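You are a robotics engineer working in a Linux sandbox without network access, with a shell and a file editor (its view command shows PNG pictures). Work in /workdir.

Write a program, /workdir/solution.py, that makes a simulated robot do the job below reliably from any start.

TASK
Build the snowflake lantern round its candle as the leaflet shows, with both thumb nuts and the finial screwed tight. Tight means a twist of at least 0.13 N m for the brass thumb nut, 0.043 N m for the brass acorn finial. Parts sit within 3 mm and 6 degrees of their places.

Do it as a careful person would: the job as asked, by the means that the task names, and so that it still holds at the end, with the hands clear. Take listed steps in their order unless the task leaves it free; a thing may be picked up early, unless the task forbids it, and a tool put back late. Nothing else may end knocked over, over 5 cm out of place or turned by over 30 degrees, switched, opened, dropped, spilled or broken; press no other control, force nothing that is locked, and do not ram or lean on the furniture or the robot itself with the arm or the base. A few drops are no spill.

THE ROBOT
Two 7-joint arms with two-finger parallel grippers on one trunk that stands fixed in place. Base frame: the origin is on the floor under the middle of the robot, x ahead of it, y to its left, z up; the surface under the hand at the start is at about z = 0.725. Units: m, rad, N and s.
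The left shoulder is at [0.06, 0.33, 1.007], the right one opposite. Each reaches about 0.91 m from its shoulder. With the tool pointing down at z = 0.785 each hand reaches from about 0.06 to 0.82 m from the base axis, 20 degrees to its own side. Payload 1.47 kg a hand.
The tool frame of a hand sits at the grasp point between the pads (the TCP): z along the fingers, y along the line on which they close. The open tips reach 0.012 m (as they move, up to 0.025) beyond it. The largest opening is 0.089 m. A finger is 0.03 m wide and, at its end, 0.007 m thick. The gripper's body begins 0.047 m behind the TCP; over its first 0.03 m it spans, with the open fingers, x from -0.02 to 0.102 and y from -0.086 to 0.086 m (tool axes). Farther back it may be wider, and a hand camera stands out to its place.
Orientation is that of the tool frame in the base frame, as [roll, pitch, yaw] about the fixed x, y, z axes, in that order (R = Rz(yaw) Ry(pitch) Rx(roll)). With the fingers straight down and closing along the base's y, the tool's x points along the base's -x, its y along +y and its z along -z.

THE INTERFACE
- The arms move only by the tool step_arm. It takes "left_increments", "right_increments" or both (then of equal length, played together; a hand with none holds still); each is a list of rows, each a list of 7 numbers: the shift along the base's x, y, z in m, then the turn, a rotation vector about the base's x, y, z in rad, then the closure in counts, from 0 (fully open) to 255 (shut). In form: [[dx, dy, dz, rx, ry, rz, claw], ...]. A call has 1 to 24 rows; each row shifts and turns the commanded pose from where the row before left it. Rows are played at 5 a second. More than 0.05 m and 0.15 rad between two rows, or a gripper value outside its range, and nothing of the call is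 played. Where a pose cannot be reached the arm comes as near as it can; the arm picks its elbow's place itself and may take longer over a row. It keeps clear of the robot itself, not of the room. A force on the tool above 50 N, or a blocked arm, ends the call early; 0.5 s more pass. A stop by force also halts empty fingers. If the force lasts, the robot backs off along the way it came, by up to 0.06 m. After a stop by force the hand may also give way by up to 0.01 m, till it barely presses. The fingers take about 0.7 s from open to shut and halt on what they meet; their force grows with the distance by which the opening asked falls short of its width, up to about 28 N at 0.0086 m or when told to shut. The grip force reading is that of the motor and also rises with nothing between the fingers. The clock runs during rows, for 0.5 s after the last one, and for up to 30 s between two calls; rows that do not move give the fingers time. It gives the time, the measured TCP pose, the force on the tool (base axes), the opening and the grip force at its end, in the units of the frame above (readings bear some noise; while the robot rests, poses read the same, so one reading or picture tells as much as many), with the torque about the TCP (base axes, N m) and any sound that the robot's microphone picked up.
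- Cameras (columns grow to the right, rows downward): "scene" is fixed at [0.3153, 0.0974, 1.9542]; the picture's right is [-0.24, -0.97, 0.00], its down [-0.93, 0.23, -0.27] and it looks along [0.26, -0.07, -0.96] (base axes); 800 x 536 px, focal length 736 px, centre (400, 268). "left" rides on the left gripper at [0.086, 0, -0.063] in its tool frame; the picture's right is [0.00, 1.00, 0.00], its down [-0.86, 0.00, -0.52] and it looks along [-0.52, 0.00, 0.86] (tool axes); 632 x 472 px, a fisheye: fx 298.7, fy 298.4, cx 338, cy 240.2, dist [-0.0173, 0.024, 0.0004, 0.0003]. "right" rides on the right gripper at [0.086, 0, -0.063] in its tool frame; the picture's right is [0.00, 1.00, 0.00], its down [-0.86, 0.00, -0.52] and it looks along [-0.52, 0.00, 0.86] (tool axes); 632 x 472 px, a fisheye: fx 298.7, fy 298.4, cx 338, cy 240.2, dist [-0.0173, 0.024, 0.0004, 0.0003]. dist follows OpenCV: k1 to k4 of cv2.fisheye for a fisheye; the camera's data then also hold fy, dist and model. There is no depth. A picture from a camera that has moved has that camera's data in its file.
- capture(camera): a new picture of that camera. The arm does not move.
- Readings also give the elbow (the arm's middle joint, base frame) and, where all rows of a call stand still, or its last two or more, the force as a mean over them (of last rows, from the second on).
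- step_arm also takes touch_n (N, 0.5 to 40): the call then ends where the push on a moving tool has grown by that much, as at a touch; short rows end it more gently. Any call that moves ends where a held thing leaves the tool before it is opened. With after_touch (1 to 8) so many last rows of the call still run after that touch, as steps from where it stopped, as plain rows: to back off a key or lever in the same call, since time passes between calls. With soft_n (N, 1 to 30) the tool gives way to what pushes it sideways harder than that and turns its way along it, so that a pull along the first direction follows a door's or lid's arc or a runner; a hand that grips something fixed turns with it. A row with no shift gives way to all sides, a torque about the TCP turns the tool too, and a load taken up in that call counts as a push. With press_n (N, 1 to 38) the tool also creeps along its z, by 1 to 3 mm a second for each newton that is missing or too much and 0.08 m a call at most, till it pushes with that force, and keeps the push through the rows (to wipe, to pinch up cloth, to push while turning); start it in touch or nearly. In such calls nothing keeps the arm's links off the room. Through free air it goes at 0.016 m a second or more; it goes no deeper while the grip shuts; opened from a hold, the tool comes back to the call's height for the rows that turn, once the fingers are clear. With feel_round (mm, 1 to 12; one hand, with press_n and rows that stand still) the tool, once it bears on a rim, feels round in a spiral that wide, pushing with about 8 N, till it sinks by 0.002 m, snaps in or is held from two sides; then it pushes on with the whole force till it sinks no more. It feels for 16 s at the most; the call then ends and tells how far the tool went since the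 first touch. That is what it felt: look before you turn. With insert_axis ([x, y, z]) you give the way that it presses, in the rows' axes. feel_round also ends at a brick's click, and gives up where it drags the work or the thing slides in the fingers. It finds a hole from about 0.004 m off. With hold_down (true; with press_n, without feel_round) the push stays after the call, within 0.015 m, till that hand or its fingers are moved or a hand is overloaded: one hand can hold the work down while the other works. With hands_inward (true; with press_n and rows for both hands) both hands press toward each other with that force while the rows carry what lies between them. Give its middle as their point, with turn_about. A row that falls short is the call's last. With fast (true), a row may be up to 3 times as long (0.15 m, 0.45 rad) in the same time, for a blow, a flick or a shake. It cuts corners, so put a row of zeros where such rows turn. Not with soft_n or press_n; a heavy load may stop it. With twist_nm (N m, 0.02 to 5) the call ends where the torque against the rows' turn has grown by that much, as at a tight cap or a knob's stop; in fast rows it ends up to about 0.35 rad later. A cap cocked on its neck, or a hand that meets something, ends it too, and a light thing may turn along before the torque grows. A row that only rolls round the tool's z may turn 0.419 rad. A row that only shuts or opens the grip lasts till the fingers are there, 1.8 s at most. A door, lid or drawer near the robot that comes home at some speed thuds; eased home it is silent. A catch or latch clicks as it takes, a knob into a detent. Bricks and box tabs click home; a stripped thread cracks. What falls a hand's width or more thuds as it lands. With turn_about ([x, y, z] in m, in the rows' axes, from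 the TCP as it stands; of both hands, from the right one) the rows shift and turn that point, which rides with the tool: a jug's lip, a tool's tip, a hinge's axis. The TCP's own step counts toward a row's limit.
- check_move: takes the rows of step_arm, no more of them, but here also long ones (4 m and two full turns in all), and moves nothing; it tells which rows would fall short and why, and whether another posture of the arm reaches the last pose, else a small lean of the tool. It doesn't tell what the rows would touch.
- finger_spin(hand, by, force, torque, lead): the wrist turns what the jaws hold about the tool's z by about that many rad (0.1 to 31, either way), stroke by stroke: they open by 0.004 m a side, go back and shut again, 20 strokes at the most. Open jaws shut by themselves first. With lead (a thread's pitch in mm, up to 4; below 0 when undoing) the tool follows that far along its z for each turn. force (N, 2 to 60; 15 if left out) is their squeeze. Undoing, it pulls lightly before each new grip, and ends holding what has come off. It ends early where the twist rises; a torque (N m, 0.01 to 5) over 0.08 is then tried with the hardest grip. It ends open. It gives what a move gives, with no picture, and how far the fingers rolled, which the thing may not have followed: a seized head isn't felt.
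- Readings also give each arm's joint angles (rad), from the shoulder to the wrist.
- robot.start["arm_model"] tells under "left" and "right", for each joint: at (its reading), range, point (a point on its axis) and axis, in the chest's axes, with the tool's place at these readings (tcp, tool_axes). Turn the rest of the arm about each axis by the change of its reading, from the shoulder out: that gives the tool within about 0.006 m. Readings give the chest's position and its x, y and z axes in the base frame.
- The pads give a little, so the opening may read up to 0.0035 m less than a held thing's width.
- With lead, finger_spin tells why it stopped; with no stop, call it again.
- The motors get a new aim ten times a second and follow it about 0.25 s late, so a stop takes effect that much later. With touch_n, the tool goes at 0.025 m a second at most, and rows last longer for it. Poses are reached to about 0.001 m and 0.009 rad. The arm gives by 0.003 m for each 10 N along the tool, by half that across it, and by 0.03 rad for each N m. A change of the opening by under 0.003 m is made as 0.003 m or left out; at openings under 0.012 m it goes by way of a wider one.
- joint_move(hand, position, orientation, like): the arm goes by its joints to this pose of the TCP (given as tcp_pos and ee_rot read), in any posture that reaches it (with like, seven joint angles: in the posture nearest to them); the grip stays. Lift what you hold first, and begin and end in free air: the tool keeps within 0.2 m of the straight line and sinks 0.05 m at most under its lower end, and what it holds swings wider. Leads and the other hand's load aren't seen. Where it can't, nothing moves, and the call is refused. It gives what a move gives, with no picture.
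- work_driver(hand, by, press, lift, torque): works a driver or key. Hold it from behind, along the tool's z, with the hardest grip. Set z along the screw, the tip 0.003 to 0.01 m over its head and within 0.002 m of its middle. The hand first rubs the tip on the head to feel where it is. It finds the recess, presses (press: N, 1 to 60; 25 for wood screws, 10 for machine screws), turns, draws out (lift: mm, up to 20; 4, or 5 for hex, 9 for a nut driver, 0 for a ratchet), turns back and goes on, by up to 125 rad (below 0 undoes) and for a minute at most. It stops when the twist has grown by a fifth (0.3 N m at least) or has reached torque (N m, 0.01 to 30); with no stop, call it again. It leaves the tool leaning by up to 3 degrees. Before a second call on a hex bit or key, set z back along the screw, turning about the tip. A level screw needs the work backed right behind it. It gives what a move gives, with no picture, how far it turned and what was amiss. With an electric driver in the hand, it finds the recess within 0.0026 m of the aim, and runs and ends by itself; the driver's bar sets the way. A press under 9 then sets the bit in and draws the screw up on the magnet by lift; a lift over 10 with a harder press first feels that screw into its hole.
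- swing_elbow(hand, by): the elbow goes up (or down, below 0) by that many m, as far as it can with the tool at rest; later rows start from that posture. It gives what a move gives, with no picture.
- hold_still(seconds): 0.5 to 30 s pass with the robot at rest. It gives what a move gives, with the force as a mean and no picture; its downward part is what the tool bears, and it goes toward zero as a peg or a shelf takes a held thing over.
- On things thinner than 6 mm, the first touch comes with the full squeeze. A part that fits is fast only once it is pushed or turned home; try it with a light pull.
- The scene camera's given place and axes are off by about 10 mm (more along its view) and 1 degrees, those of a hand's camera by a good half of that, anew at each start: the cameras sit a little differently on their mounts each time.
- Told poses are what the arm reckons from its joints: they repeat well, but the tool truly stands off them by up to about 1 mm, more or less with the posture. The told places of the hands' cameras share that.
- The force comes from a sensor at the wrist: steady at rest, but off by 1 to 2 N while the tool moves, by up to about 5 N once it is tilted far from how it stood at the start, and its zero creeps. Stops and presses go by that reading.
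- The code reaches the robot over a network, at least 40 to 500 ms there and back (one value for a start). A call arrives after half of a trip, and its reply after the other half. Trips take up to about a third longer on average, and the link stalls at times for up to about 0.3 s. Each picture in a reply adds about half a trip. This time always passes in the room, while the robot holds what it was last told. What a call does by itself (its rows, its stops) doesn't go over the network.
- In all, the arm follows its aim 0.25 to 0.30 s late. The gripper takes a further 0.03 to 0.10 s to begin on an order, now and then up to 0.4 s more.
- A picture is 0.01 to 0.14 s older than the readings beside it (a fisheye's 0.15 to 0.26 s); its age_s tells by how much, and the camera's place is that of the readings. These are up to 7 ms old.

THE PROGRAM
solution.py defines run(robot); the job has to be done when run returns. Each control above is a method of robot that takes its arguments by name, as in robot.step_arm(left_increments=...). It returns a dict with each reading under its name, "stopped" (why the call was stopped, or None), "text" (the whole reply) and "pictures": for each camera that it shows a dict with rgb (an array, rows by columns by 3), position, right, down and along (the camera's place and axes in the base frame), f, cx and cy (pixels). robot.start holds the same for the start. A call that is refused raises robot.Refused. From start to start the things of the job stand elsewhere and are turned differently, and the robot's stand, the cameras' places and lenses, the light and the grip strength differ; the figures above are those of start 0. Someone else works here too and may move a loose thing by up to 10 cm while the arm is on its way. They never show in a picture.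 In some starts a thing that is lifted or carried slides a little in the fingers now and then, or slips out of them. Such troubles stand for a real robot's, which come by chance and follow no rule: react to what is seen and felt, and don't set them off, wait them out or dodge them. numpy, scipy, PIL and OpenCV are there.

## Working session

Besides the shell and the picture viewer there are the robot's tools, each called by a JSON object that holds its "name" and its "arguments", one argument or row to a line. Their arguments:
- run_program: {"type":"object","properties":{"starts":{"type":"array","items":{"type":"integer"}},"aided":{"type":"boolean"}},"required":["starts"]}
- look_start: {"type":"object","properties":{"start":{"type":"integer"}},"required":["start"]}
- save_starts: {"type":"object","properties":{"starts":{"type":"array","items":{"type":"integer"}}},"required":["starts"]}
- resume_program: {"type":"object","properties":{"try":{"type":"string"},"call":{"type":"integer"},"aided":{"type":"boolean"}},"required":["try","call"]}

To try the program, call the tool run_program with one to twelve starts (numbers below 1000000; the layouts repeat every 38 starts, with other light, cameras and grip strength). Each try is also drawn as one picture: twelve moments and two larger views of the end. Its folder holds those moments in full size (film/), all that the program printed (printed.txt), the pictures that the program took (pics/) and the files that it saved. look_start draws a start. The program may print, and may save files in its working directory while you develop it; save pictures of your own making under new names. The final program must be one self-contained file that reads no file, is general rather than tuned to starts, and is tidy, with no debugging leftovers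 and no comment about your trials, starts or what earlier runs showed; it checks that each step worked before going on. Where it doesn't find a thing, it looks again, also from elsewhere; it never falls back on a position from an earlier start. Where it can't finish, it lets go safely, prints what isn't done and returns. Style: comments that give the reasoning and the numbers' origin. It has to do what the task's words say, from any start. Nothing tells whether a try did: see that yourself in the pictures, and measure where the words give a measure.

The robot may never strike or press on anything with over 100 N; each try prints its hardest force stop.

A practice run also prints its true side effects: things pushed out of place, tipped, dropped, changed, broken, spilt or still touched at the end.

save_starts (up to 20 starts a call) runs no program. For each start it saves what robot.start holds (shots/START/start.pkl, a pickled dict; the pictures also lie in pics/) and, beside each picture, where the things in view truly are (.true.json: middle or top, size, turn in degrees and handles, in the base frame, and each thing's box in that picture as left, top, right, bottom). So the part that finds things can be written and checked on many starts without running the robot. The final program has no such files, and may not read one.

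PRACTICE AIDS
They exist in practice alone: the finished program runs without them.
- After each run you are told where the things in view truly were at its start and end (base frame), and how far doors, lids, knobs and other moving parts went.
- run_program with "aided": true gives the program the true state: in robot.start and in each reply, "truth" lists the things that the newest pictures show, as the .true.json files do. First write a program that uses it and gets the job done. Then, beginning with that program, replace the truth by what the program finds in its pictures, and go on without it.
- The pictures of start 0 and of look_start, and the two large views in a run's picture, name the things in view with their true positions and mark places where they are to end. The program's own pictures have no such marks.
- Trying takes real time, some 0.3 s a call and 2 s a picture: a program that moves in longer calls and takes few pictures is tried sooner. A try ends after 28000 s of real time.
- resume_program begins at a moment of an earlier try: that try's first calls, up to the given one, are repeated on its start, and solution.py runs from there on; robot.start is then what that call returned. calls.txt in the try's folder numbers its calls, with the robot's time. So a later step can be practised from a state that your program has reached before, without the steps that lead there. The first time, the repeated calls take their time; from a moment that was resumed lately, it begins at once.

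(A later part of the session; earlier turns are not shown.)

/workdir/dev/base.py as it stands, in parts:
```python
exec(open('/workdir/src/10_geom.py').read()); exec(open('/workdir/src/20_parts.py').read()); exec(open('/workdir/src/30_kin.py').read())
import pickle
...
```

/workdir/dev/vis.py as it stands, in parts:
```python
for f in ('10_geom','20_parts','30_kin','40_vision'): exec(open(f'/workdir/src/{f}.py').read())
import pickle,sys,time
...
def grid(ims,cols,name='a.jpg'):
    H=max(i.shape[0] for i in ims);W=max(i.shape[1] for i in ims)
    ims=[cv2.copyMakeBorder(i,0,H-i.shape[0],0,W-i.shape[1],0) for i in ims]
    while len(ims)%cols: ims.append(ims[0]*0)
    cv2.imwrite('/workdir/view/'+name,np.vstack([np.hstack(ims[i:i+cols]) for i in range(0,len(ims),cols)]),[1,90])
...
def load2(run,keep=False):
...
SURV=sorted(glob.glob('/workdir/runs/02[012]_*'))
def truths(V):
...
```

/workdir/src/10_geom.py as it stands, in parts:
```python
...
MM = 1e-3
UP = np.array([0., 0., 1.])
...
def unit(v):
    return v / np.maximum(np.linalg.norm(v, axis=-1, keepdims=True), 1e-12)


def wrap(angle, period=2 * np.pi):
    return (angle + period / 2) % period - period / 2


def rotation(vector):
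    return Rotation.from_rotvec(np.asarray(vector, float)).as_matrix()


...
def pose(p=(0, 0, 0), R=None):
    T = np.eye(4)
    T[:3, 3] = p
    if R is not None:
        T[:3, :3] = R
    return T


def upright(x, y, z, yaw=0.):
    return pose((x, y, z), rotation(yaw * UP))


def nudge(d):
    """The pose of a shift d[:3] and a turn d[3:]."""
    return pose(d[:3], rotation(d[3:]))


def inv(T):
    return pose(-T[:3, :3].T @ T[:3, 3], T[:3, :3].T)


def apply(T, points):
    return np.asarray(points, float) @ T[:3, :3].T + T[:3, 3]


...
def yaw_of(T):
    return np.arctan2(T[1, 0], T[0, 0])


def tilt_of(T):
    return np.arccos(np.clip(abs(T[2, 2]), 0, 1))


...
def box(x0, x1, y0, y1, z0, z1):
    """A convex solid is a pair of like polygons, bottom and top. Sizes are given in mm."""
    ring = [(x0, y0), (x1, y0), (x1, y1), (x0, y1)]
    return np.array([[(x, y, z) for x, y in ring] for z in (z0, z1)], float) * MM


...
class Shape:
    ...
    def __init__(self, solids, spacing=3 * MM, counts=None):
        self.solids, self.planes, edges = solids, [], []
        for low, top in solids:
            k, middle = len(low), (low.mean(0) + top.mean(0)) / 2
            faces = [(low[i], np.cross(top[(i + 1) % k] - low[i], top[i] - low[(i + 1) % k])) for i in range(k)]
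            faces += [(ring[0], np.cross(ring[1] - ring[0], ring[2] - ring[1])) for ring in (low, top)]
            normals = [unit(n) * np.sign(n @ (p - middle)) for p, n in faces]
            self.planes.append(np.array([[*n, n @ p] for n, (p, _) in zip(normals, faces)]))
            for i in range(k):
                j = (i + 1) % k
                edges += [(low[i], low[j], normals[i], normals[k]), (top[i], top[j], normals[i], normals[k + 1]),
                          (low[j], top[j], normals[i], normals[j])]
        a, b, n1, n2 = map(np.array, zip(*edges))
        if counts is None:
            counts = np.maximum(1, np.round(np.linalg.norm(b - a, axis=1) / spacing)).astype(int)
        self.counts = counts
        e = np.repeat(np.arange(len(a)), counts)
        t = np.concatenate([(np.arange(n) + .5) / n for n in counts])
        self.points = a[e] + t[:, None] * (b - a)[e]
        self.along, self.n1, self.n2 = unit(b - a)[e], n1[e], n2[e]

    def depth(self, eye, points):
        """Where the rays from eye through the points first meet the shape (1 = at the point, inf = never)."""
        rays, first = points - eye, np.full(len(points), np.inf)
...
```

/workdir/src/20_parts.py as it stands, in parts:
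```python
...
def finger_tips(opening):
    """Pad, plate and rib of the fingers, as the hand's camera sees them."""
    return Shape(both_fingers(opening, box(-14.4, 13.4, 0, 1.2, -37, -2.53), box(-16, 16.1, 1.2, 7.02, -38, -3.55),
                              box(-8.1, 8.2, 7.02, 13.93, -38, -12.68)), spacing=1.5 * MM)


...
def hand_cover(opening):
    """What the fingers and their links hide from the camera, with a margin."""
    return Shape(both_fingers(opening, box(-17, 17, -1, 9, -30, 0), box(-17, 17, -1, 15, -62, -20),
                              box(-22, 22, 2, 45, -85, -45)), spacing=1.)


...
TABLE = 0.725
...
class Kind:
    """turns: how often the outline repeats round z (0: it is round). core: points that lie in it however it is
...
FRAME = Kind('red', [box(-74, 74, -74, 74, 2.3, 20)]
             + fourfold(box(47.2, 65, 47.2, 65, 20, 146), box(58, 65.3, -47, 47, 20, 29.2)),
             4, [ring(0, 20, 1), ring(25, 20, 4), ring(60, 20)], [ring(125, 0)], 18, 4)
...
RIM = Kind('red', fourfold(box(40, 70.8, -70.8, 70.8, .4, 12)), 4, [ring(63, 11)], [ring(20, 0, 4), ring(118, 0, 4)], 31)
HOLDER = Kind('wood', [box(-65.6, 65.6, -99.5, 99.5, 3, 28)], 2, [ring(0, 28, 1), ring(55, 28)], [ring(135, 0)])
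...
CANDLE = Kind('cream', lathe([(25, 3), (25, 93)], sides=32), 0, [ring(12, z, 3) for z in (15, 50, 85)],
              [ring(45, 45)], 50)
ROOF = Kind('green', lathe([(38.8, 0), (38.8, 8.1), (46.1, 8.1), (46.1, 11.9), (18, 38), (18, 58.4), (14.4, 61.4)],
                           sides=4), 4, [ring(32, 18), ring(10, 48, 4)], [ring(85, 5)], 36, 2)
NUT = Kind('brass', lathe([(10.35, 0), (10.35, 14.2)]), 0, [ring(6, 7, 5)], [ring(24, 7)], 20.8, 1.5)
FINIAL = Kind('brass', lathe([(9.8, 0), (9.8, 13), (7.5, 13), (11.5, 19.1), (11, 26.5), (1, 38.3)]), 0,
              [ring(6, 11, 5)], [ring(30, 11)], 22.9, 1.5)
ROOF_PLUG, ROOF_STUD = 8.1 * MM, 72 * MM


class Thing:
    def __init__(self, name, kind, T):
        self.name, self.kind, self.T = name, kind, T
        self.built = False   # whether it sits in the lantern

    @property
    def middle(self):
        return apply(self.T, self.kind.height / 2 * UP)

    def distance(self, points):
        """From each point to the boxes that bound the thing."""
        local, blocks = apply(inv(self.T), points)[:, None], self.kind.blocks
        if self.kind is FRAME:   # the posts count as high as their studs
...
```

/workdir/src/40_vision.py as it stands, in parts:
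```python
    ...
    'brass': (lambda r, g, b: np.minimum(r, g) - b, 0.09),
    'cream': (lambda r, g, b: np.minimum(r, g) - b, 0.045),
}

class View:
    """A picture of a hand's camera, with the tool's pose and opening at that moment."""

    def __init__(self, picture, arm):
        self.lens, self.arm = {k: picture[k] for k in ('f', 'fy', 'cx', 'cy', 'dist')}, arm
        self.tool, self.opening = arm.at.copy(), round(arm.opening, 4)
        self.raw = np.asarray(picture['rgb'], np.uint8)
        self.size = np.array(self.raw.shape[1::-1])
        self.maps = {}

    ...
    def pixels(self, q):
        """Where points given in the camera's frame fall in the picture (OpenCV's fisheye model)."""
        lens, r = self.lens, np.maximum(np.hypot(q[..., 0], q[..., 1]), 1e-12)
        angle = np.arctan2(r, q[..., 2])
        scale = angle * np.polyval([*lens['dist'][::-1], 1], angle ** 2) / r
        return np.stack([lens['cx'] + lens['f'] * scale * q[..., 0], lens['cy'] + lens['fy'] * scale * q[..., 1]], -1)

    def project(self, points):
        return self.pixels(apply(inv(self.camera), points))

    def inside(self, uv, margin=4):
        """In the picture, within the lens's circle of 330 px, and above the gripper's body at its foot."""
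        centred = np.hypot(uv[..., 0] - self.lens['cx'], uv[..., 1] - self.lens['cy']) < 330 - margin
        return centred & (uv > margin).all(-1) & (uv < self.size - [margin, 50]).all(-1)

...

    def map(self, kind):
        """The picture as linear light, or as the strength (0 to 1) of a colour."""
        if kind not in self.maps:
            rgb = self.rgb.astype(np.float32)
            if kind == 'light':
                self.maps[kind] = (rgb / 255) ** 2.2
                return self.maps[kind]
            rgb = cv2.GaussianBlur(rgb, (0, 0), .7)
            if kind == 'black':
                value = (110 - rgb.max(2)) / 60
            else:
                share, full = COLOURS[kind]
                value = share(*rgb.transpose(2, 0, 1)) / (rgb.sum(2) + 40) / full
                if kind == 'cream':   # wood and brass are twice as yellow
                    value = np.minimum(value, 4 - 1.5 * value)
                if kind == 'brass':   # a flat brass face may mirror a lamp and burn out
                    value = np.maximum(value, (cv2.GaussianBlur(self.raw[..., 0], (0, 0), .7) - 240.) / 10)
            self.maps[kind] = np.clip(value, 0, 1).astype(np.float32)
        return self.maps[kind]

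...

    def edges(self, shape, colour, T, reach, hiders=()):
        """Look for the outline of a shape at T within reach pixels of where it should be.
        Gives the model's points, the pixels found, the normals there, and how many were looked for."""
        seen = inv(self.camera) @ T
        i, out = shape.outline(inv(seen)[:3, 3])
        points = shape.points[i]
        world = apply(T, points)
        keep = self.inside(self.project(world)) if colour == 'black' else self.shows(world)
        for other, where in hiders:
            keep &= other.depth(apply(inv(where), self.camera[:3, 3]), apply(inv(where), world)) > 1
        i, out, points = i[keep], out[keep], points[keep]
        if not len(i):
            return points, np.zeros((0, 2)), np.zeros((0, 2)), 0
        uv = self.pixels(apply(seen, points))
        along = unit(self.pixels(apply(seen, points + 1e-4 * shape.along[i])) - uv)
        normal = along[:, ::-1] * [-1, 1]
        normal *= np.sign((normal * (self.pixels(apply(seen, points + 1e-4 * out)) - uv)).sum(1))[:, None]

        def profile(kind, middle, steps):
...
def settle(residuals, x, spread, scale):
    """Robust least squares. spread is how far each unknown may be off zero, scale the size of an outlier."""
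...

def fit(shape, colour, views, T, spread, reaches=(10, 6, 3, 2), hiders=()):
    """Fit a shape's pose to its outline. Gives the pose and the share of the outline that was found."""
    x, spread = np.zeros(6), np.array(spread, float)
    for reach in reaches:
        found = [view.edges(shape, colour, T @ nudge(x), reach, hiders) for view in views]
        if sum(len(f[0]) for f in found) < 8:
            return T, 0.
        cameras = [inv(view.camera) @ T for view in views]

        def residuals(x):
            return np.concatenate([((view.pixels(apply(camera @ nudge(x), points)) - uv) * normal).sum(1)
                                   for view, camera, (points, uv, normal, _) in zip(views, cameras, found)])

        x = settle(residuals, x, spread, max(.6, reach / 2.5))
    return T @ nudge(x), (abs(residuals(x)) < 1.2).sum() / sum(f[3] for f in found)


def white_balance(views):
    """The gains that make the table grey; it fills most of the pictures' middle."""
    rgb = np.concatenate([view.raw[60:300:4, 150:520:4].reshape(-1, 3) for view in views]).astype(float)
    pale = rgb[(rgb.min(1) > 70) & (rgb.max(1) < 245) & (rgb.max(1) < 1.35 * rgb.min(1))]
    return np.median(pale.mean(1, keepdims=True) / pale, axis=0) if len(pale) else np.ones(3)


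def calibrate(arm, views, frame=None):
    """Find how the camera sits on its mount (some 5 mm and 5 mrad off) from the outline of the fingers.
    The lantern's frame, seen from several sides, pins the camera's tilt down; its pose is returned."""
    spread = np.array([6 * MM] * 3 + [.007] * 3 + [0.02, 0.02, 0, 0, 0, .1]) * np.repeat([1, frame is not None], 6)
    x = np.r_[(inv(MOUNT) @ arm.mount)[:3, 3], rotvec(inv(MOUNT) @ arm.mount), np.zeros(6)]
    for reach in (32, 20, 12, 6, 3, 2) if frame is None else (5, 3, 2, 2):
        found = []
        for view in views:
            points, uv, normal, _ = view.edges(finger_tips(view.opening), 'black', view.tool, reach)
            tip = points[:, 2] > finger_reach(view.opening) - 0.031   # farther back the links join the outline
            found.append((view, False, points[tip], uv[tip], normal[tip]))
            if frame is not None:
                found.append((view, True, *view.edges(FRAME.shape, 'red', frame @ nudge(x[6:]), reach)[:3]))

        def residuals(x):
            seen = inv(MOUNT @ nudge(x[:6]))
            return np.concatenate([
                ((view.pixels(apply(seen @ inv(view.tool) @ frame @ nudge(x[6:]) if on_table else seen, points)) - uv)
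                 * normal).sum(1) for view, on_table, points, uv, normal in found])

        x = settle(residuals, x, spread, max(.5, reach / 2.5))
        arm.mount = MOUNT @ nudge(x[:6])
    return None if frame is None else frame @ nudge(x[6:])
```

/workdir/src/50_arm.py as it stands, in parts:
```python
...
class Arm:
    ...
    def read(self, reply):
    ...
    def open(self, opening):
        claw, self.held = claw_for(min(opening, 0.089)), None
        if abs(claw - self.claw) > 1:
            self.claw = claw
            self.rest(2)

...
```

View /workdir/view/a.jpg

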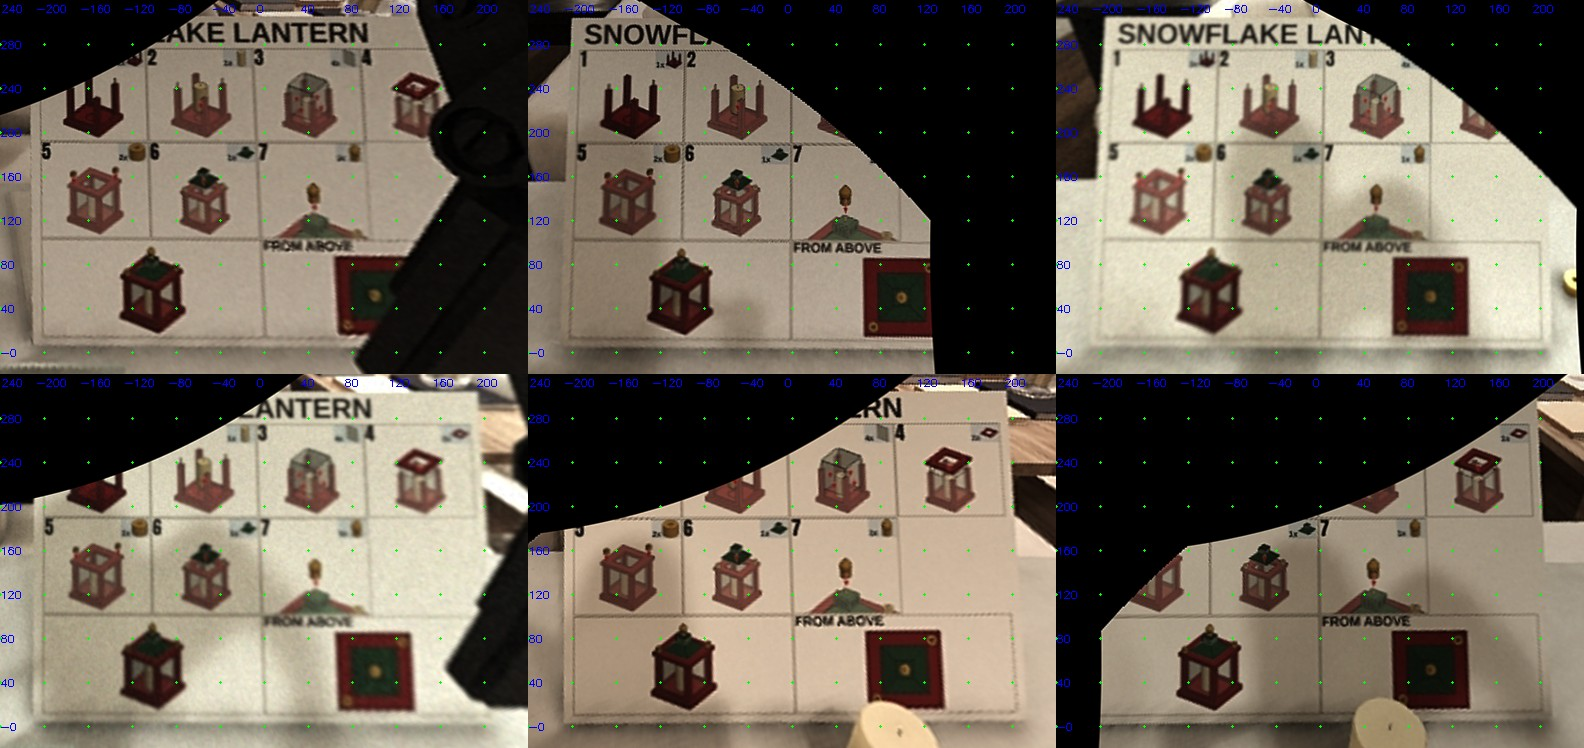

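```bash
cd /workdir && python - <<'E'
s=open('src/10_geom.py').read()
s=s.replace('''        self.along, self.n1, self.n2 = unit(b - a)[e], n1[e], n2[e]
''','''        self.along, self.n1, self.n2 = unit(b - a)[e], n1[e], n2[e]
        owner = np.repeat(np.arange(len(solids)), [3 * s.shape[1] for s in solids])[e]
        self.hulls = [np.r_[solid.reshape(-1, 3), self.points[owner == k][::4]] for k, solid in enumerate(solids)]
''')
open('src/10_geom.py','w').write(s)

s=open('src/40_vision.py').read()
a=s.index('    def inside(self, uv'); b=s.index('    def map(self, kind)')
s=s[:a]+'''    def silhouette(self, shape, T):
        mask, seen = np.zeros(self.raw.shape[:2], np.uint8), inv(self.camera) @ T
        for points in shape.hulls:
            q = apply(seen, points)
            uv = self.pixels(q[q[:, 2] > 0])
            if len(uv) > 2:
                cv2.fillConvexPoly(mask, cv2.convexHull(np.round(16 * uv).astype(np.int32)), 1, shift=4)
        return mask

    def clear(self, things=(), fingers=True):
        """Where the picture can be trusted: within the lens's circle of 330 px, above the gripper's body at its
        foot, and off the fingers and the given things."""
        mask = np.ones(self.raw.shape[:2], np.uint8)
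        cv2.circle(mask, (int(self.lens['cx']), int(self.lens['cy'])), 330, 0, -1)
        mask[[0, -1]], mask[:, [0, -1]], mask[-46:] = 1, 1, 1
        if fingers:
            mask |= self.silhouette(hand_cover(self.opening), self.tool)
        for thing in things:
            mask |= self.silhouette(thing.kind.shape, thing.T)
        return cv2.dilate(mask, np.ones((7, 7), np.uint8)) == 0

'''+s[b:]
s=s.replace('''        self.size = np.array(self.raw.shape[1::-1])
''','')
s=s.replace('''def edges(self, shape, colour, T, reach, hiders=()):''','''def edges(self, shape, colour, T, reach, clear):''')
a=s.index("        world = apply(T, points)\n"); b=s.index("        i, out, points = i[keep]")
s=s[:a]+"        keep = lookup(clear, self.pixels(apply(seen, points)))\n"+s[b:]
s=s.replace('''class View:''','''def lookup(image, uv):
    """The nearest pixels; points outside the picture get those of its border."""
    u, v = (np.clip(np.round(uv[..., k]), 0, image.shape[1 - k] - 1).astype(int) for k in (0, 1))
    return image[v, u]


class View:''')
s=s.replace('''    x, spread = np.zeros(6), np.array(spread, float)
    for reach in reaches:
        found = [view.edges(shape, colour, T @ nudge(x), reach, hiders) for view in views]''','''    x, spread = np.zeros(6), np.array(spread, float)
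    for reach in reaches:
        found = [view.edges(shape, colour, T @ nudge(x), reach, clear) for view, clear in zip(views, masks)]''')
s=s.replace("def fit(shape, colour, views, T, spread, reaches=(10, 6, 3, 2), hiders=()):","def fit(shape, colour, views, masks, T, spread, reaches=(10, 6, 3, 2)):")
s=s.replace("view.edges(finger_tips(view.opening), 'black', view.tool, reach)","view.edges(finger_tips(view.opening), 'black', view.tool, reach,\n                                               view.clear(fingers=False))")
s=s.replace("frame @ nudge(x[6:]), reach)[:3]))","frame @ nudge(x[6:]), reach, view.clear())[:3]))")
open('src/40_vision.py','w').write(s)

s=open('src/20_parts.py').read()
s=s.replace('''ROOF_PLUG, ROOF_STUD = 8.1 * MM, 72 * MM
''','''ROOF_PLUG, ROOF_STUD = 8.1 * MM, 72 * MM


def on_leaflet(*places):
    """Points given by how far right of the sheet's middle and how far up it they are; it leans back by 26 degrees."""
    return [np.array([(-96.5 + .438 * up, -right, .9 * up) for right, up in places]) * MM]


# The leaflet is only an obstacle. It is known by its red drawings and by the blank paper between them.
LEAFLET = Kind('red', [box(-96.5 + .487 * z, 96.5 - .2 * z, -210, 210, z, z + 18) for z in range(0, 270, 18)], 1,
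               on_leaflet((-148, 207), (-48, 207), (47, 207), (145, 205), (-146, 118), (-48, 118), (-95, 28),
                          (73, 50), (133, 50), (103, 19), (103, 82)),
               on_leaflet((-170, 50), (-30, 50), (35, 50), (175, 50), (145, 145), (-98, 150), (0, 150), (-98, 230),
                          (0, 230), (97, 230), (103, 50)), spacing=20)
''')
open('src/20_parts.py','w').write(s)
E
cat > src/45_find.py <<'E'
# ---------------------------------------------------------------- finding things

ON_TABLE = [0.03, 0.03, 0, 0, 0, .4]   # how far a fit may shift and turn a thing that stands on the table


def lying(kind):
    """A round thing on its side, with its middle over the origin and its top toward +x.
    The finial rests on its foot and its wider acorn, which lifts its axis by 4.7 degrees."""
    R = rotation([0, np.pi / 2 - np.radians(4.7) * (kind is FINIAL), 0])
    low = (kind.shape.points @ R.T)[:, 2].min()
    return pose((-kind.height / 2, 0, -low), R)


def sweep(kind, views, masks, area, yaw=0., rest=np.eye(4)):
    """Spots of an area (x0, x1, y0, y1) where the pictures agree that the thing's colour fills its core and is
    missing from its halo, the best first. What is printed on the leaflet lies at another spot in each picture."""
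    step = np.clip(kind.radius / 6, 3 * MM, 6 * MM)
    spots = np.stack(np.meshgrid(np.arange(*area[:2], step), np.arange(*area[2:], step), [TABLE]), -1)[:, :, 0]
    points = apply(upright(0, 0, 0, yaw) @ rest, np.r_[kind.core, kind.halo])
    core = np.arange(len(points)) < len(kind.core)
    total, weight = 0, .3   # a spot that hardly any picture shows scores low
    for view, clear in zip(views, masks):
        uv = view.project((spots[:, :, None] + points).astype(np.float32))
        seen = lookup(clear, uv)
        colour = lookup(view.map(kind.colour), uv) * seen
        inner, outer = (colour[..., k].sum(2) / np.maximum(1, seen[..., k].sum(2)) for k in (core, ~core))
        share = seen[..., core].mean(2) ** 2 * (seen[..., ~core].mean(2) > .3)
        share = share * np.minimum(1, 0.45 / np.linalg.norm(spots - view.camera[:3, 3], axis=2)) ** 3
        total, weight = total + share * (inner - outer), weight + share
    score = ndimage.gaussian_filter(total / weight, .7)
    peak = (score == ndimage.maximum_filter(score, 7)) & (score > .2)
    return sorted(zip(score[peak], spots[peak]), key=lambda found: -found[0])


def likeness(kind, views, masks, T):
    """How much of the silhouette has the thing's colour, less how much of a band round it has, and how much of
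    the silhouette can be seen at all."""
    inner, outer, seen = [], [], []
    for view, clear in zip(views, masks):
        shape = view.silhouette(kind.shape, T)
        area = np.count_nonzero(shape[clear])
        seen.append(area / max(1, np.count_nonzero(shape)))
        if area > 20:
            band = cv2.distanceTransform(1 - shape, cv2.DIST_L2, 3)
            colour = view.map(kind.colour)
            inner.append(colour[clear & (band == 0)])
            outer.append(colour[clear & (band > 1) & (band < 2 + min(12, .2 * area ** .5))])
    if not inner:
        return 0., 0.
    return np.concatenate(inner).mean() - np.concatenate(outer + [[0]]).mean(), max(seen)


def fit_on_table(kind, views, masks, T, reaches=(10, 6, 3, 2)):
    """Fit a thing that keeps its height and its tilt."""
    foot = pose(apply(T, kind.height / 2 * UP) * [1, 1, 0])
    free = np.array(ON_TABLE) * [1, 1, 1, 1, 1, kind.turns > 0 or tilt_of(T) > 1]
    return fit(kind.shape, kind.colour, views, masks, T, free, reaches, about=foot)


def find(kind, views, others, area):
    """Candidates for a kind of thing in an area, as (score, pose), the best first."""
    masks = [view.clear(others) for view in views]
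    if kind is LEAFLET:   # it faces the robot
        return sorted(((score, upright(*spot, yaw)) for yaw in np.radians(np.arange(-12, 13, 4))
                       for score, spot in sweep(kind, views, masks, area, yaw)[:1]), key=lambda found: -found[0])
    found = []
    for _, spot in sweep(kind, views, masks, area)[:5 if kind.colour == 'brass' else 2]:
        near = np.argsort([np.linalg.norm(view.camera[:3, 3] - spot) + 9 * ~lookup(clear, view.project(spot))
                           for view, clear in zip(views, masks)])[:3]
        shown = [views[k] for k in near], [masks[k] for k in near]
        yaws = np.arange(0, 2 * np.pi / kind.turns, np.pi / 12) if kind.turns else [0]
        seeds = [upright(*spot, yaw) for yaw in yaws]
        if not kind.turns:
            seeds += [upright(*spot, yaw) @ lying(kind) for yaw in np.arange(12) * np.pi / 6]
        seeds.sort(key=lambda T: -likeness(kind, *shown, T)[0])
        fits = [fit_on_table(kind, *shown, T) for T in seeds[:2 if kind.turns else 6]]
        found.append(max(((share + likeness(kind, *shown, T)[0]) / 2, k, T) for k, (T, share) in enumerate(fits))[::2])
    return sorted(found, key=lambda found: -found[0])
E
python - <<'E'
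s=open('/workdir/src/40_vision.py').read()
a=s.index('def fit(shape'); b=s.index('def white_balance')
s=s[:a]+'''def fit(shape, colour, views, masks, T, spread, reaches=(10, 6, 3, 2), about=None):
    """Fit a shape's pose to its outline; spread says how far it may shift and turn in the frame about.
    Gives the pose and the share of the outline that was found."""
    about = T if about is None else about
    x, local = np.zeros(6), inv(about) @ T
    cameras = [inv(view.camera) @ about for view in views]
    for reach in reaches:
        found = [view.edges(shape, colour, about @ nudge(x) @ local, reach, clear) for view, clear in zip(views, masks)]
        if sum(len(f[0]) for f in found) < 8:
            return T, 0.

        def residuals(x):
            moved = nudge(x) @ local
            return np.concatenate([((view.pixels(apply(camera @ moved, points)) - uv) * normal).sum(1)
                                   for view, camera, (points, uv, normal, _) in zip(views, cameras, found)])

        x = settle(residuals, x, np.array(spread, float), max(.6, reach / 2.5))
    return about @ nudge(x) @ local, (abs(residuals(x)) < 1.2).sum() / sum(f[3] for f in found)


'''+s[b:]
open('/workdir/src/40_vision.py','w').write(s)
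s=open('/workdir/dev/vis.py').read()
s=s.replace("'40_vision')","'40_vision','45_find')")
open('/workdir/dev/vis.py','w').write(s)
E
cat > dev/t10.py <<'E'
exec(open('dev/vis.py').read())
np.set_printoptions(precision=1,suppress=True,linewidth=200)
AREA=(.2,1.02,-.65,.65)
for r in SURV[int(sys.argv[1])::int(sys.argv[2])]:
    V,arms=load2(r); TT=truths(V); W=[]
    for h,a in arms.items():
        w=[v for v in V if v.arm is a][:4]
        if w: calibrate(a,w); W+=w[:3]
    things=[]; t0=time.time(); line=r[-7:]
    for name,kind in (('frame',FRAME),('leaflet',LEAFLET),('rim',RIM),('holder',HOLDER),('roof',ROOF),('candle',CANDLE),('finial',FINIAL),('nut',NUT),('nut',NUT)):
        c=find(kind,W,things,AREA)
        if not c: line+=f' | {name} NONE'; continue
        th=Thing(name,kind,c[0][1]); things.append(th); tt=[t for n,t in TT if n==name]
        if not tt: line+=f' | {name} no truth'; continue
        t=min(tt,key=lambda t:np.linalg.norm(th.middle[:2]-t['centre'][:2])); e=np.linalg.norm(th.middle[:2]-t['centre'][:2])*1e3
        lie=tilt_of(th.T)>1; yaw=np.arctan2(th.T[1,2],th.T[0,2]) if lie else yaw_of(th.T)
        dy=np.degrees(wrap(yaw-np.radians(t['yaw']+90*(name in('leaflet',))),2*np.pi/max(1,kind.turns))) if kind.turns or lie else 0
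        line+=f" | {name[:3]}{'_'*int(lie)} {c[0][0]:.2f}/{c[1][0] if len(c)>1 else 0:.2f} {e:.0f},{dy:.0f}"
    print(line,'%.0fs'%(time.time()-t0),flush=True)
E
export OMP_NUM_THREADS=1; (python dev/t10.py 0 2 & python dev/t10.py 1 2; wait)
```

```text
_start2 | fra 0.92/0.34 1,0 | lea 0.51/0.50 4,1 | rim 0.91/0.20 0,0 | hol 0.61/0.41 1,0 | roo 0.76/0.00 1,-1 | can 0.76/0.37 1,0 | fin_ 0.84/0.54 1,180 | nut 0.80/0.79 2,0 | nut 0.79/0.37 1,0 14s
_start0 | fra 0.90/0.33 1,0 | lea 0.53/0.50 5,0 | rim 0.79/0.15 3,-1 | hol 0.58/0.32 2,0 | roo 0.70/0.00 2,-0 | can 0.58/0.33 2,0 | fin_ 0.75/0.63 2,-178 | nut 0.77/0.63 1,0 | nut 0.63/0.19 2,0 16s
start43 | fra 0.86/0.36 1,1 | lea 0.57/0.53 2,0 | rim 0.90/0.21 2,0 | hol 0.69/0.46 0,-0 | roo 0.83/0.32 1,0 | can 0.52/0.31 2,0 | fin_ 0.80/0.60 1,-178 | nut 0.84/0.82 0,0 | nut 0.82/0.58 1,0 12s
start41 | fra 0.87/0.36 1,-0 | lea 0.50/0.48 2,0 | rim 0.95/0.20 0,0 | hol 0.56/0.56 2,-0 | roo 0.74/0.00 3,-0 | can 0.60/0.43 1,0 | fin_ 0.76/0.55 1,-178 | nut 0.78/0.72 0,0 | nut 0.72/0.38 1,0 12s
start50 | fra 0.84/0.32 2,-0 | lea 0.57/0.53 2,0 | rim 0.69/0.20 2,0 | hol 0.58/0.37 2,0 | roo 0.82/0.00 2,1 | can 0.55/0.32 1,0 | fin_ 0.68/0.67 2,-178 | nut_ 0.84/0.76 4,18 | nut_ 0.76/0.56 5,-96 13s
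start47 | fra 0.82/0.39 1,-0 | lea 0.57/0.53 4,-1 | rim 0.84/0.20 3,0 | hol 0.63/0.38 1,0 | roo 0.84/0.00 2,-0 | can 0.69/0.45 1,0 | fin_ 0.67/0.53 1,-178 | nut 0.82/0.71 2,0 | nut 0.71/0.17 0,0 15s
start53 | fra 0.85/0.37 1,-1 | lea 0.46/0.42 7,-2 | rim 0.73/0.21 1,-0 | hol 0.66/0.40 1,0 | roo 0.82/0.00 1,-1 | can 0.53/0.53 0,0 | fin_ 0.83/0.48 2,-180 | nut 0.77/0.67 3,0 | nut_ 0.67/0.44 3,-114 14s
start51 | fra 0.86/0.34 1,0 | lea 0.56/0.50 2,0 | rim 0.81/0.19 1,0 | hol 0.54/0.35 3,-0 | roo 0.83/0.00 3,0 | can 0.61/0.23 2,0 | fin_ 0.59/0.54 7,0 | nut 0.80/0.79 2,0 | nut 0.79/0.42 2,0 15s
start59 | fra 0.86/0.34 2,-0 | lea 0.51/0.50 4,-3 | rim 0.80/0.25 2,-0 | hol 0.73/0.32 1,0 | roo 0.79/0.00 1,1 | can 0.72/0.72 2,0 | fin_ 0.83/0.58 1,-178 | nut 0.78/0.73 2,0 | nut 0.73/0.30 3,0 14s
start56 | fra 0.85/0.30 1,-0 | lea 0.57/0.54 3,-2 | rim 0.85/0.17 1,0 | hol 0.65/0.00 2,-0 | roo 0.89/0.00 3,0 | can_ 0.30/0.22 562,-91 | fin 0.64/0.59 576,0 | nut_ 0.47/0.36 474,19 | nut 0.36/0.36 1,0 13s
start67 | fra 0.92/0.31 1,0 | lea 0.54/0.50 4,0 | rim 0.89/0.22 1,-0 | hol 0.62/0.40 1,0 | roo 0.81/0.00 2,-0 | can_ 0.44/0.26 542,-70 | fin_ 0.73/0.60 3,179 | nut 0.88/0.78 1,0 | nut 0.78/0.41 1,0 14s
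start64 | fra 0.88/0.36 1,0 | lea 0.54/0.50 2,-1 | rim 0.84/0.26 3,-1 | hol 0.62/0.35 0,-0 | roo 0.77/0.00 0,-1 | can 0.58/0.29 1,0 | fin_ 0.78/0.61 1,179 | nut 0.88/0.85 2,0 | nut 0.85/0.00 1,0 13s
start72 | fra 0.81/0.38 1,1 | lea 0.45/0.41 4,0 | rim 0.93/0.19 6,-0 | hol 0.60/0.38 3,0 | roo 0.81/0.00 4,0 | can_ 0.34/0.33 848,49 | fin_ 0.70/0.54 4,179 | nut 0.83/0.68 2,0 | nut 0.68/0.29 1,0 10s
start74 | fra 0.84/0.31 1,-1 | lea 0.53/0.51 4,0 | rim 0.71/0.20 1,0 | hol 0.59/0.37 2,1 | roo 0.92/0.00 1,0 | can 0.67/0.24 2,0 | fin_ 0.78/0.52 2,180 | nut 0.75/0.73 1,0 | nut 0.73/0.35 0,0 14s
```

```bash
cd /workdir && python - <<'E'
exec(open('dev/vis.py').read())
ims=[]
for r in ('022_start56','022_start67','022_start72'):
    V,arms=load2(r); t=[t for n,t in truths(V) if n=='candle'][0]; c=np.array(t['centre'])
    W=[v for v in V if v.s['tag']=='survey' and lookup(v.clear(),v.project(c))]
    W.sort(key=lambda v:np.linalg.norm(v.camera[:3,3]-c)); print(r,[a.balance.round(2) for a in arms.values()])
    for v in W[:3]:
        u=v.project(c).astype(int); cr=lambda im:cv2.resize(cv2.getRectSubPix(im,(130,130),tuple(map(float,u))),None,fx=2,fy=2)
        ims+=[cr(v.raw[...,::-1].copy()),cv2.cvtColor(cr((v.map('cream')*255).astype('u1')),8)]; print(v.raw[u[1],u[0]],v.raw[u[1],u[0]-45],v.raw[u[1],u[0]+45])
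    while len(ims)%6: ims.append(ims[0]*0)
grid(ims,6)
E
```

```text
022_start56 [array([0.95, 0.99, 1.07]), array([0.98, 0.99, 1.04])]
[255 254 233] [96 47 43] [254 245 231]
[170 154 125] [213 210 200] [74 27 26]
[236 229 200] [88 78 73] [209 206 195]
022_start67 [array([0.94, 0.99, 1.08]), array([0.95, 0.99, 1.08])]
[245 224 191] [155 142 126] [219 208 191]
[192 181 155] [128 120 107] [168 162 148]
[201 192 167] [170 167 153] [158 150 136]
022_start72 [array([0.96, 0.99, 1.05]), array([1., 1., 1.])]
[50 45 38] [212 203 192] [20 19 17]
```

View /workdir/view/a.jpg

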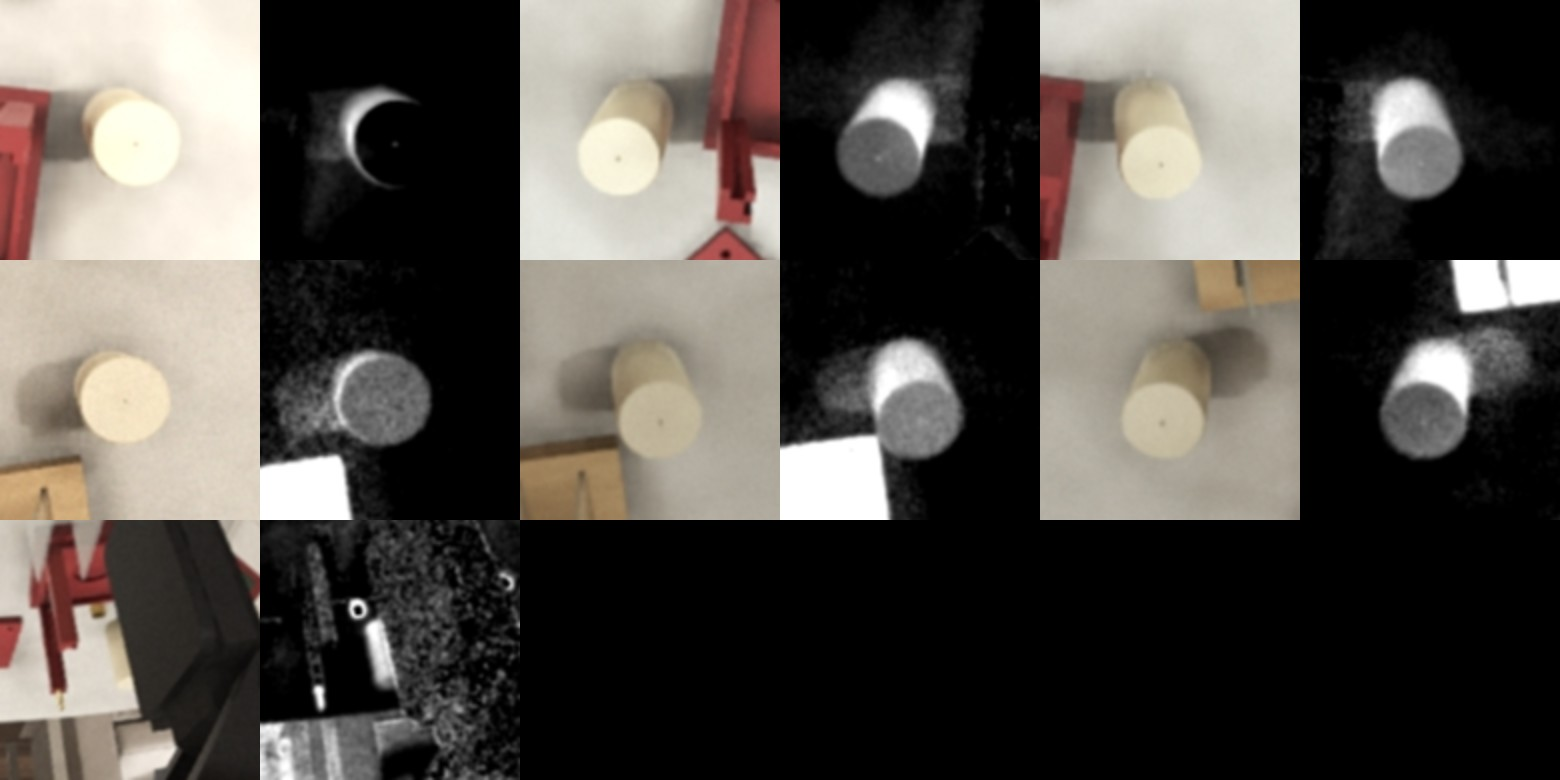

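```bash
cd /workdir && python - <<'E'
s=open('src/40_vision.py').read()
s=s.replace("'cream': (lambda r, g, b: np.minimum(r, g) - b, 0.045),","'cream': (lambda r, g, b: g - b, 0.033),\n    'other': (lambda *rgb: np.maximum(np.ptp(rgb, axis=0) - 8, 90 - np.max(rgb, 0)), 0.05),   # anything but the table")
s=s.replace('''                if kind == 'cream':   # wood and brass are twice as yellow
                    value = np.minimum(value, 4 - 1.5 * value)''','''                if kind == 'cream':   # wood and brass are far more yellow
                    value = np.minimum(value, 4 - value)''')
open('src/40_vision.py','w').write(s)
s=open('src/45_find.py').read()
s=s.replace('''        colour = lookup(view.map(kind.colour), uv) * seen
''','''        if kind is CANDLE:   # where its top is burnt out it has no colour
            seen[..., core] &= lookup(view.raw[..., 1], uv[:, :, core]) < 250
        colour = lookup(view.map(kind.colour), uv)
        colour[..., ~core] = np.maximum(colour[..., ~core], .7 * lookup(view.map('other'), uv[:, :, ~core]))
        colour *= seen
''')
s=s.replace("[:5 if kind.colour == 'brass' else 2]","[:2 if kind.turns else 4]")
s=s.replace('''        found.append(max(((share + likeness(kind, *shown, T)[0]) / 2, k, T) for k, (T, share) in enumerate(fits))[::2])
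''','''        scores = [(share + likeness(kind, *shown, T)[0]) / 2 - .15 * (tilt_of(T) > 1 and kind is not FINIAL)
                  for T, share in fits]   # only the finial is expected to lie
        found.append((max(scores), fits[np.argmax(scores)][0]))
''')
s=s.replace('''        seeds = [upright(*spot, yaw) for yaw in yaws]
        if not kind.turns:
            seeds += [upright(*spot, yaw) @ lying(kind) for yaw in np.arange(12) * np.pi / 6]
        seeds.sort(key=lambda T: -likeness(kind, *shown, T)[0])
        fits = [fit_on_table(kind, *shown, T) for T in seeds[:2 if kind.turns else 6]]
''','''
        def best(seeds, count):
            return sorted(seeds, key=lambda T: -likeness(kind, *shown, T)[0])[:count]

        seeds = best([upright(*spot, yaw) for yaw in yaws], 2)
        if not kind.turns:
            axis = best([upright(*spot, yaw) @ lying(kind) for yaw in np.arange(12) * np.pi / 12], 1)[0][:3, 2]
            seeds += [upright(*spot, np.arctan2(axis[1], axis[0]) + k * np.pi) @ lying(kind) for k in (0, 1)]
        fits = [fit_on_table(kind, *shown, T) for T in seeds]
''')
open('src/45_find.py','w').write(s)
E
sed -i "s/t\['yaw'\]+90\*(name in('leaflet',))/t['yaw']+90*(name in('leaflet',))+180*lie/" dev/t10.py
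export OMP_NUM_THREADS=1; (python dev/t10.py 0 2 & python dev/t10.py 1 2; wait)
```

```text
_start0 | fra 0.81/0.33 1,1 | lea 0.45/0.42 5,0 | rim 0.79/0.15 3,-1 | hol 0.58/0.32 2,0 | roo 0.70/0.00 2,-0 | can 0.68/0.23 1,0 | fin_ 0.75/0.63 1,1 | nut 0.77/0.63 1,0 | nut 0.63/0.00 2,0 14s
_start2 | fra 0.93/0.34 1,0 | lea 0.47/0.45 4,1 | rim 0.91/0.20 0,0 | hol 0.61/0.41 1,0 | roo 0.76/0.00 1,-1 | can 0.83/0.23 1,0 | fin_ 0.84/0.51 1,0 | nut 0.80/0.79 2,0 | nut 0.79/0.33 1,0 15s
start41 | fra 0.87/0.36 1,-0 | lea 0.41/0.40 2,0 | rim 0.95/0.20 0,0 | hol 0.56/0.56 2,-0 | roo 0.74/0.00 3,-0 | can 0.70/0.21 0,0 | fin_ 0.75/0.53 1,1 | nut 0.78/0.72 0,0 | nut 0.72/0.40 1,0 15s
start43 | fra 0.86/0.36 1,1 | lea 0.49/0.45 2,0 | rim 0.90/0.21 2,0 | hol 0.69/0.46 0,-0 | roo 0.83/0.35 1,0 | can 0.68/0.27 1,0 | fin_ 0.80/0.60 1,2 | nut 0.84/0.82 0,0 | nut 0.82/0.53 1,0 16s
start47 | fra 0.82/0.39 1,-0 | lea 0.49/0.45 4,-1 | rim 0.84/0.20 3,0 | hol 0.63/0.38 1,0 | roo 0.84/0.00 2,-0 | can 0.68/0.30 1,0 | fin_ 0.66/0.53 1,1 | nut 0.82/0.71 2,0 | nut 0.71/0.16 0,0 15s
start50 | fra 0.84/0.32 2,-0 | lea 0.50/0.46 2,0 | rim 0.69/0.20 2,0 | hol 0.58/0.37 2,0 | roo 0.82/0.00 2,1 | can 0.64/0.26 1,0 | fin_ 0.67/0.67 2,1 | nut 0.89/0.79 3,0 | nut 0.79/0.51 3,0 14s
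start51 | fra 0.86/0.34 1,0 | lea 0.49/0.43 2,0 | rim 0.81/0.19 1,0 | hol 0.54/0.35 3,-0 | roo 0.83/0.00 3,0 | can 0.71/0.24 2,0 | fin_ 0.59/0.54 7,-180 | nut 0.80/0.79 2,0 | nut 0.79/0.40 2,0 15s
start53 | fra 0.85/0.37 1,-1 | lea 0.42/0.38 7,-2 | rim 0.73/0.21 1,-0 | hol 0.66/0.28 1,0 | roo 0.82/0.00 1,-1 | can 0.63/0.63 1,0 | fin_ 0.83/0.48 2,0 | nut 0.77/0.64 3,0 | nut 0.64/0.35 2,0 15s
start56 | fra 0.85/0.30 1,-0 | lea 0.49/0.46 3,-2 | rim 0.85/0.17 1,0 | hol 0.65/0.00 2,-0 | roo 0.89/0.00 3,0 | can 0.58/0.58 1,0 | fin 0.64/0.59 576,0 | nut 0.41/0.30 473,0 | nut 0.79/0.30 485,0 16s
start59 | fra 0.86/0.34 2,-0 | lea 0.47/0.45 4,-3 | rim 0.80/0.25 2,-0 | hol 0.73/0.00 1,0 | roo 0.79/0.00 1,1 | can 0.76/0.76 3,0 | fin_ 0.82/0.58 1,2 | nut 0.78/0.73 2,0 | nut 0.73/0.26 3,0 16s
start64 | fra 0.88/0.36 1,0 | lea 0.45/0.41 2,-1 | rim 0.84/0.26 3,-1 | hol 0.62/0.35 0,-0 | roo 0.77/0.00 0,-1 | can 0.71/0.29 1,0 | fin_ 0.78/0.61 1,-1 | nut 0.88/0.85 2,0 | nut 0.85/0.00 1,0 13s
start67 | fra 0.92/0.31 1,0 | lea 0.48/0.44 4,0 | rim 0.89/0.22 1,-0 | hol 0.62/0.40 1,0 | roo 0.81/0.00 2,-0 | can 0.65/0.26 0,0 | fin_ 0.73/0.60 3,-1 | nut 0.88/0.78 1,0 | nut 0.78/0.28 1,0 14s
start72 | fra 0.81/0.38 1,1 | lea 0.39/0.35 4,0 | rim 0.93/0.19 6,-0 | hol 0.60/0.38 3,0 | roo 0.81/0.00 4,0 | can 0.31/0.26 845,0 | fin_ 0.70/0.54 4,-1 | nut 0.83/0.68 2,0 | nut 0.68/0.27 1,0 9s
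start74 | fra 0.84/0.31 1,-1 | lea 0.47/0.45 4,0 | rim 0.71/0.20 1,0 | hol 0.59/0.37 2,1 | roo 0.92/0.00 1,0 | can 0.71/0.17 2,0 | fin_ 0.78/0.52 2,-0 | nut 0.75/0.73 1,0 | nut 0.73/0.31 0,0 17s
```

```bash
cd /workdir && python - <<'E'
exec(open('dev/vis.py').read())
ims=[]
for r,nm in (('022_start56','finial'),('022_start56','nut'),('022_start51','finial'),('022_start50','finial')):
  V,arms=load2(r)
  for t in [t for n,t in truths(V) if n==nm]:
    c=np.array(t['centre'])
    W=[v for v in V if v.s['tag']=='survey' and lookup(v.clear(),v.project(c))]
    W.sort(key=lambda v:np.linalg.norm(v.camera[:3,3]-c)); print(r,c)
    for v in W[:4]:
        u=v.project(c).astype(int); cr=lambda im:cv2.resize(cv2.getRectSubPix(im,(48,48),tuple(map(float,u))),None,fx=4,fy=4)
        ims+=[cr(v.raw[...,::-1].copy()),cv2.cvtColor(cr((v.map('brass')*255).astype('u1')),8)]
    while len(ims)%8: ims.append(ims[0]*0)
grid(ims,8)
E
```

```text
022_start56 [0.603 0.421 0.737]
022_start56 [0.353 0.017 0.732]
022_start56 [ 0.712 -0.144  0.732]
022_start51 [0.715 0.387 0.737]
022_start50 [0.4   0.136 0.737]
```

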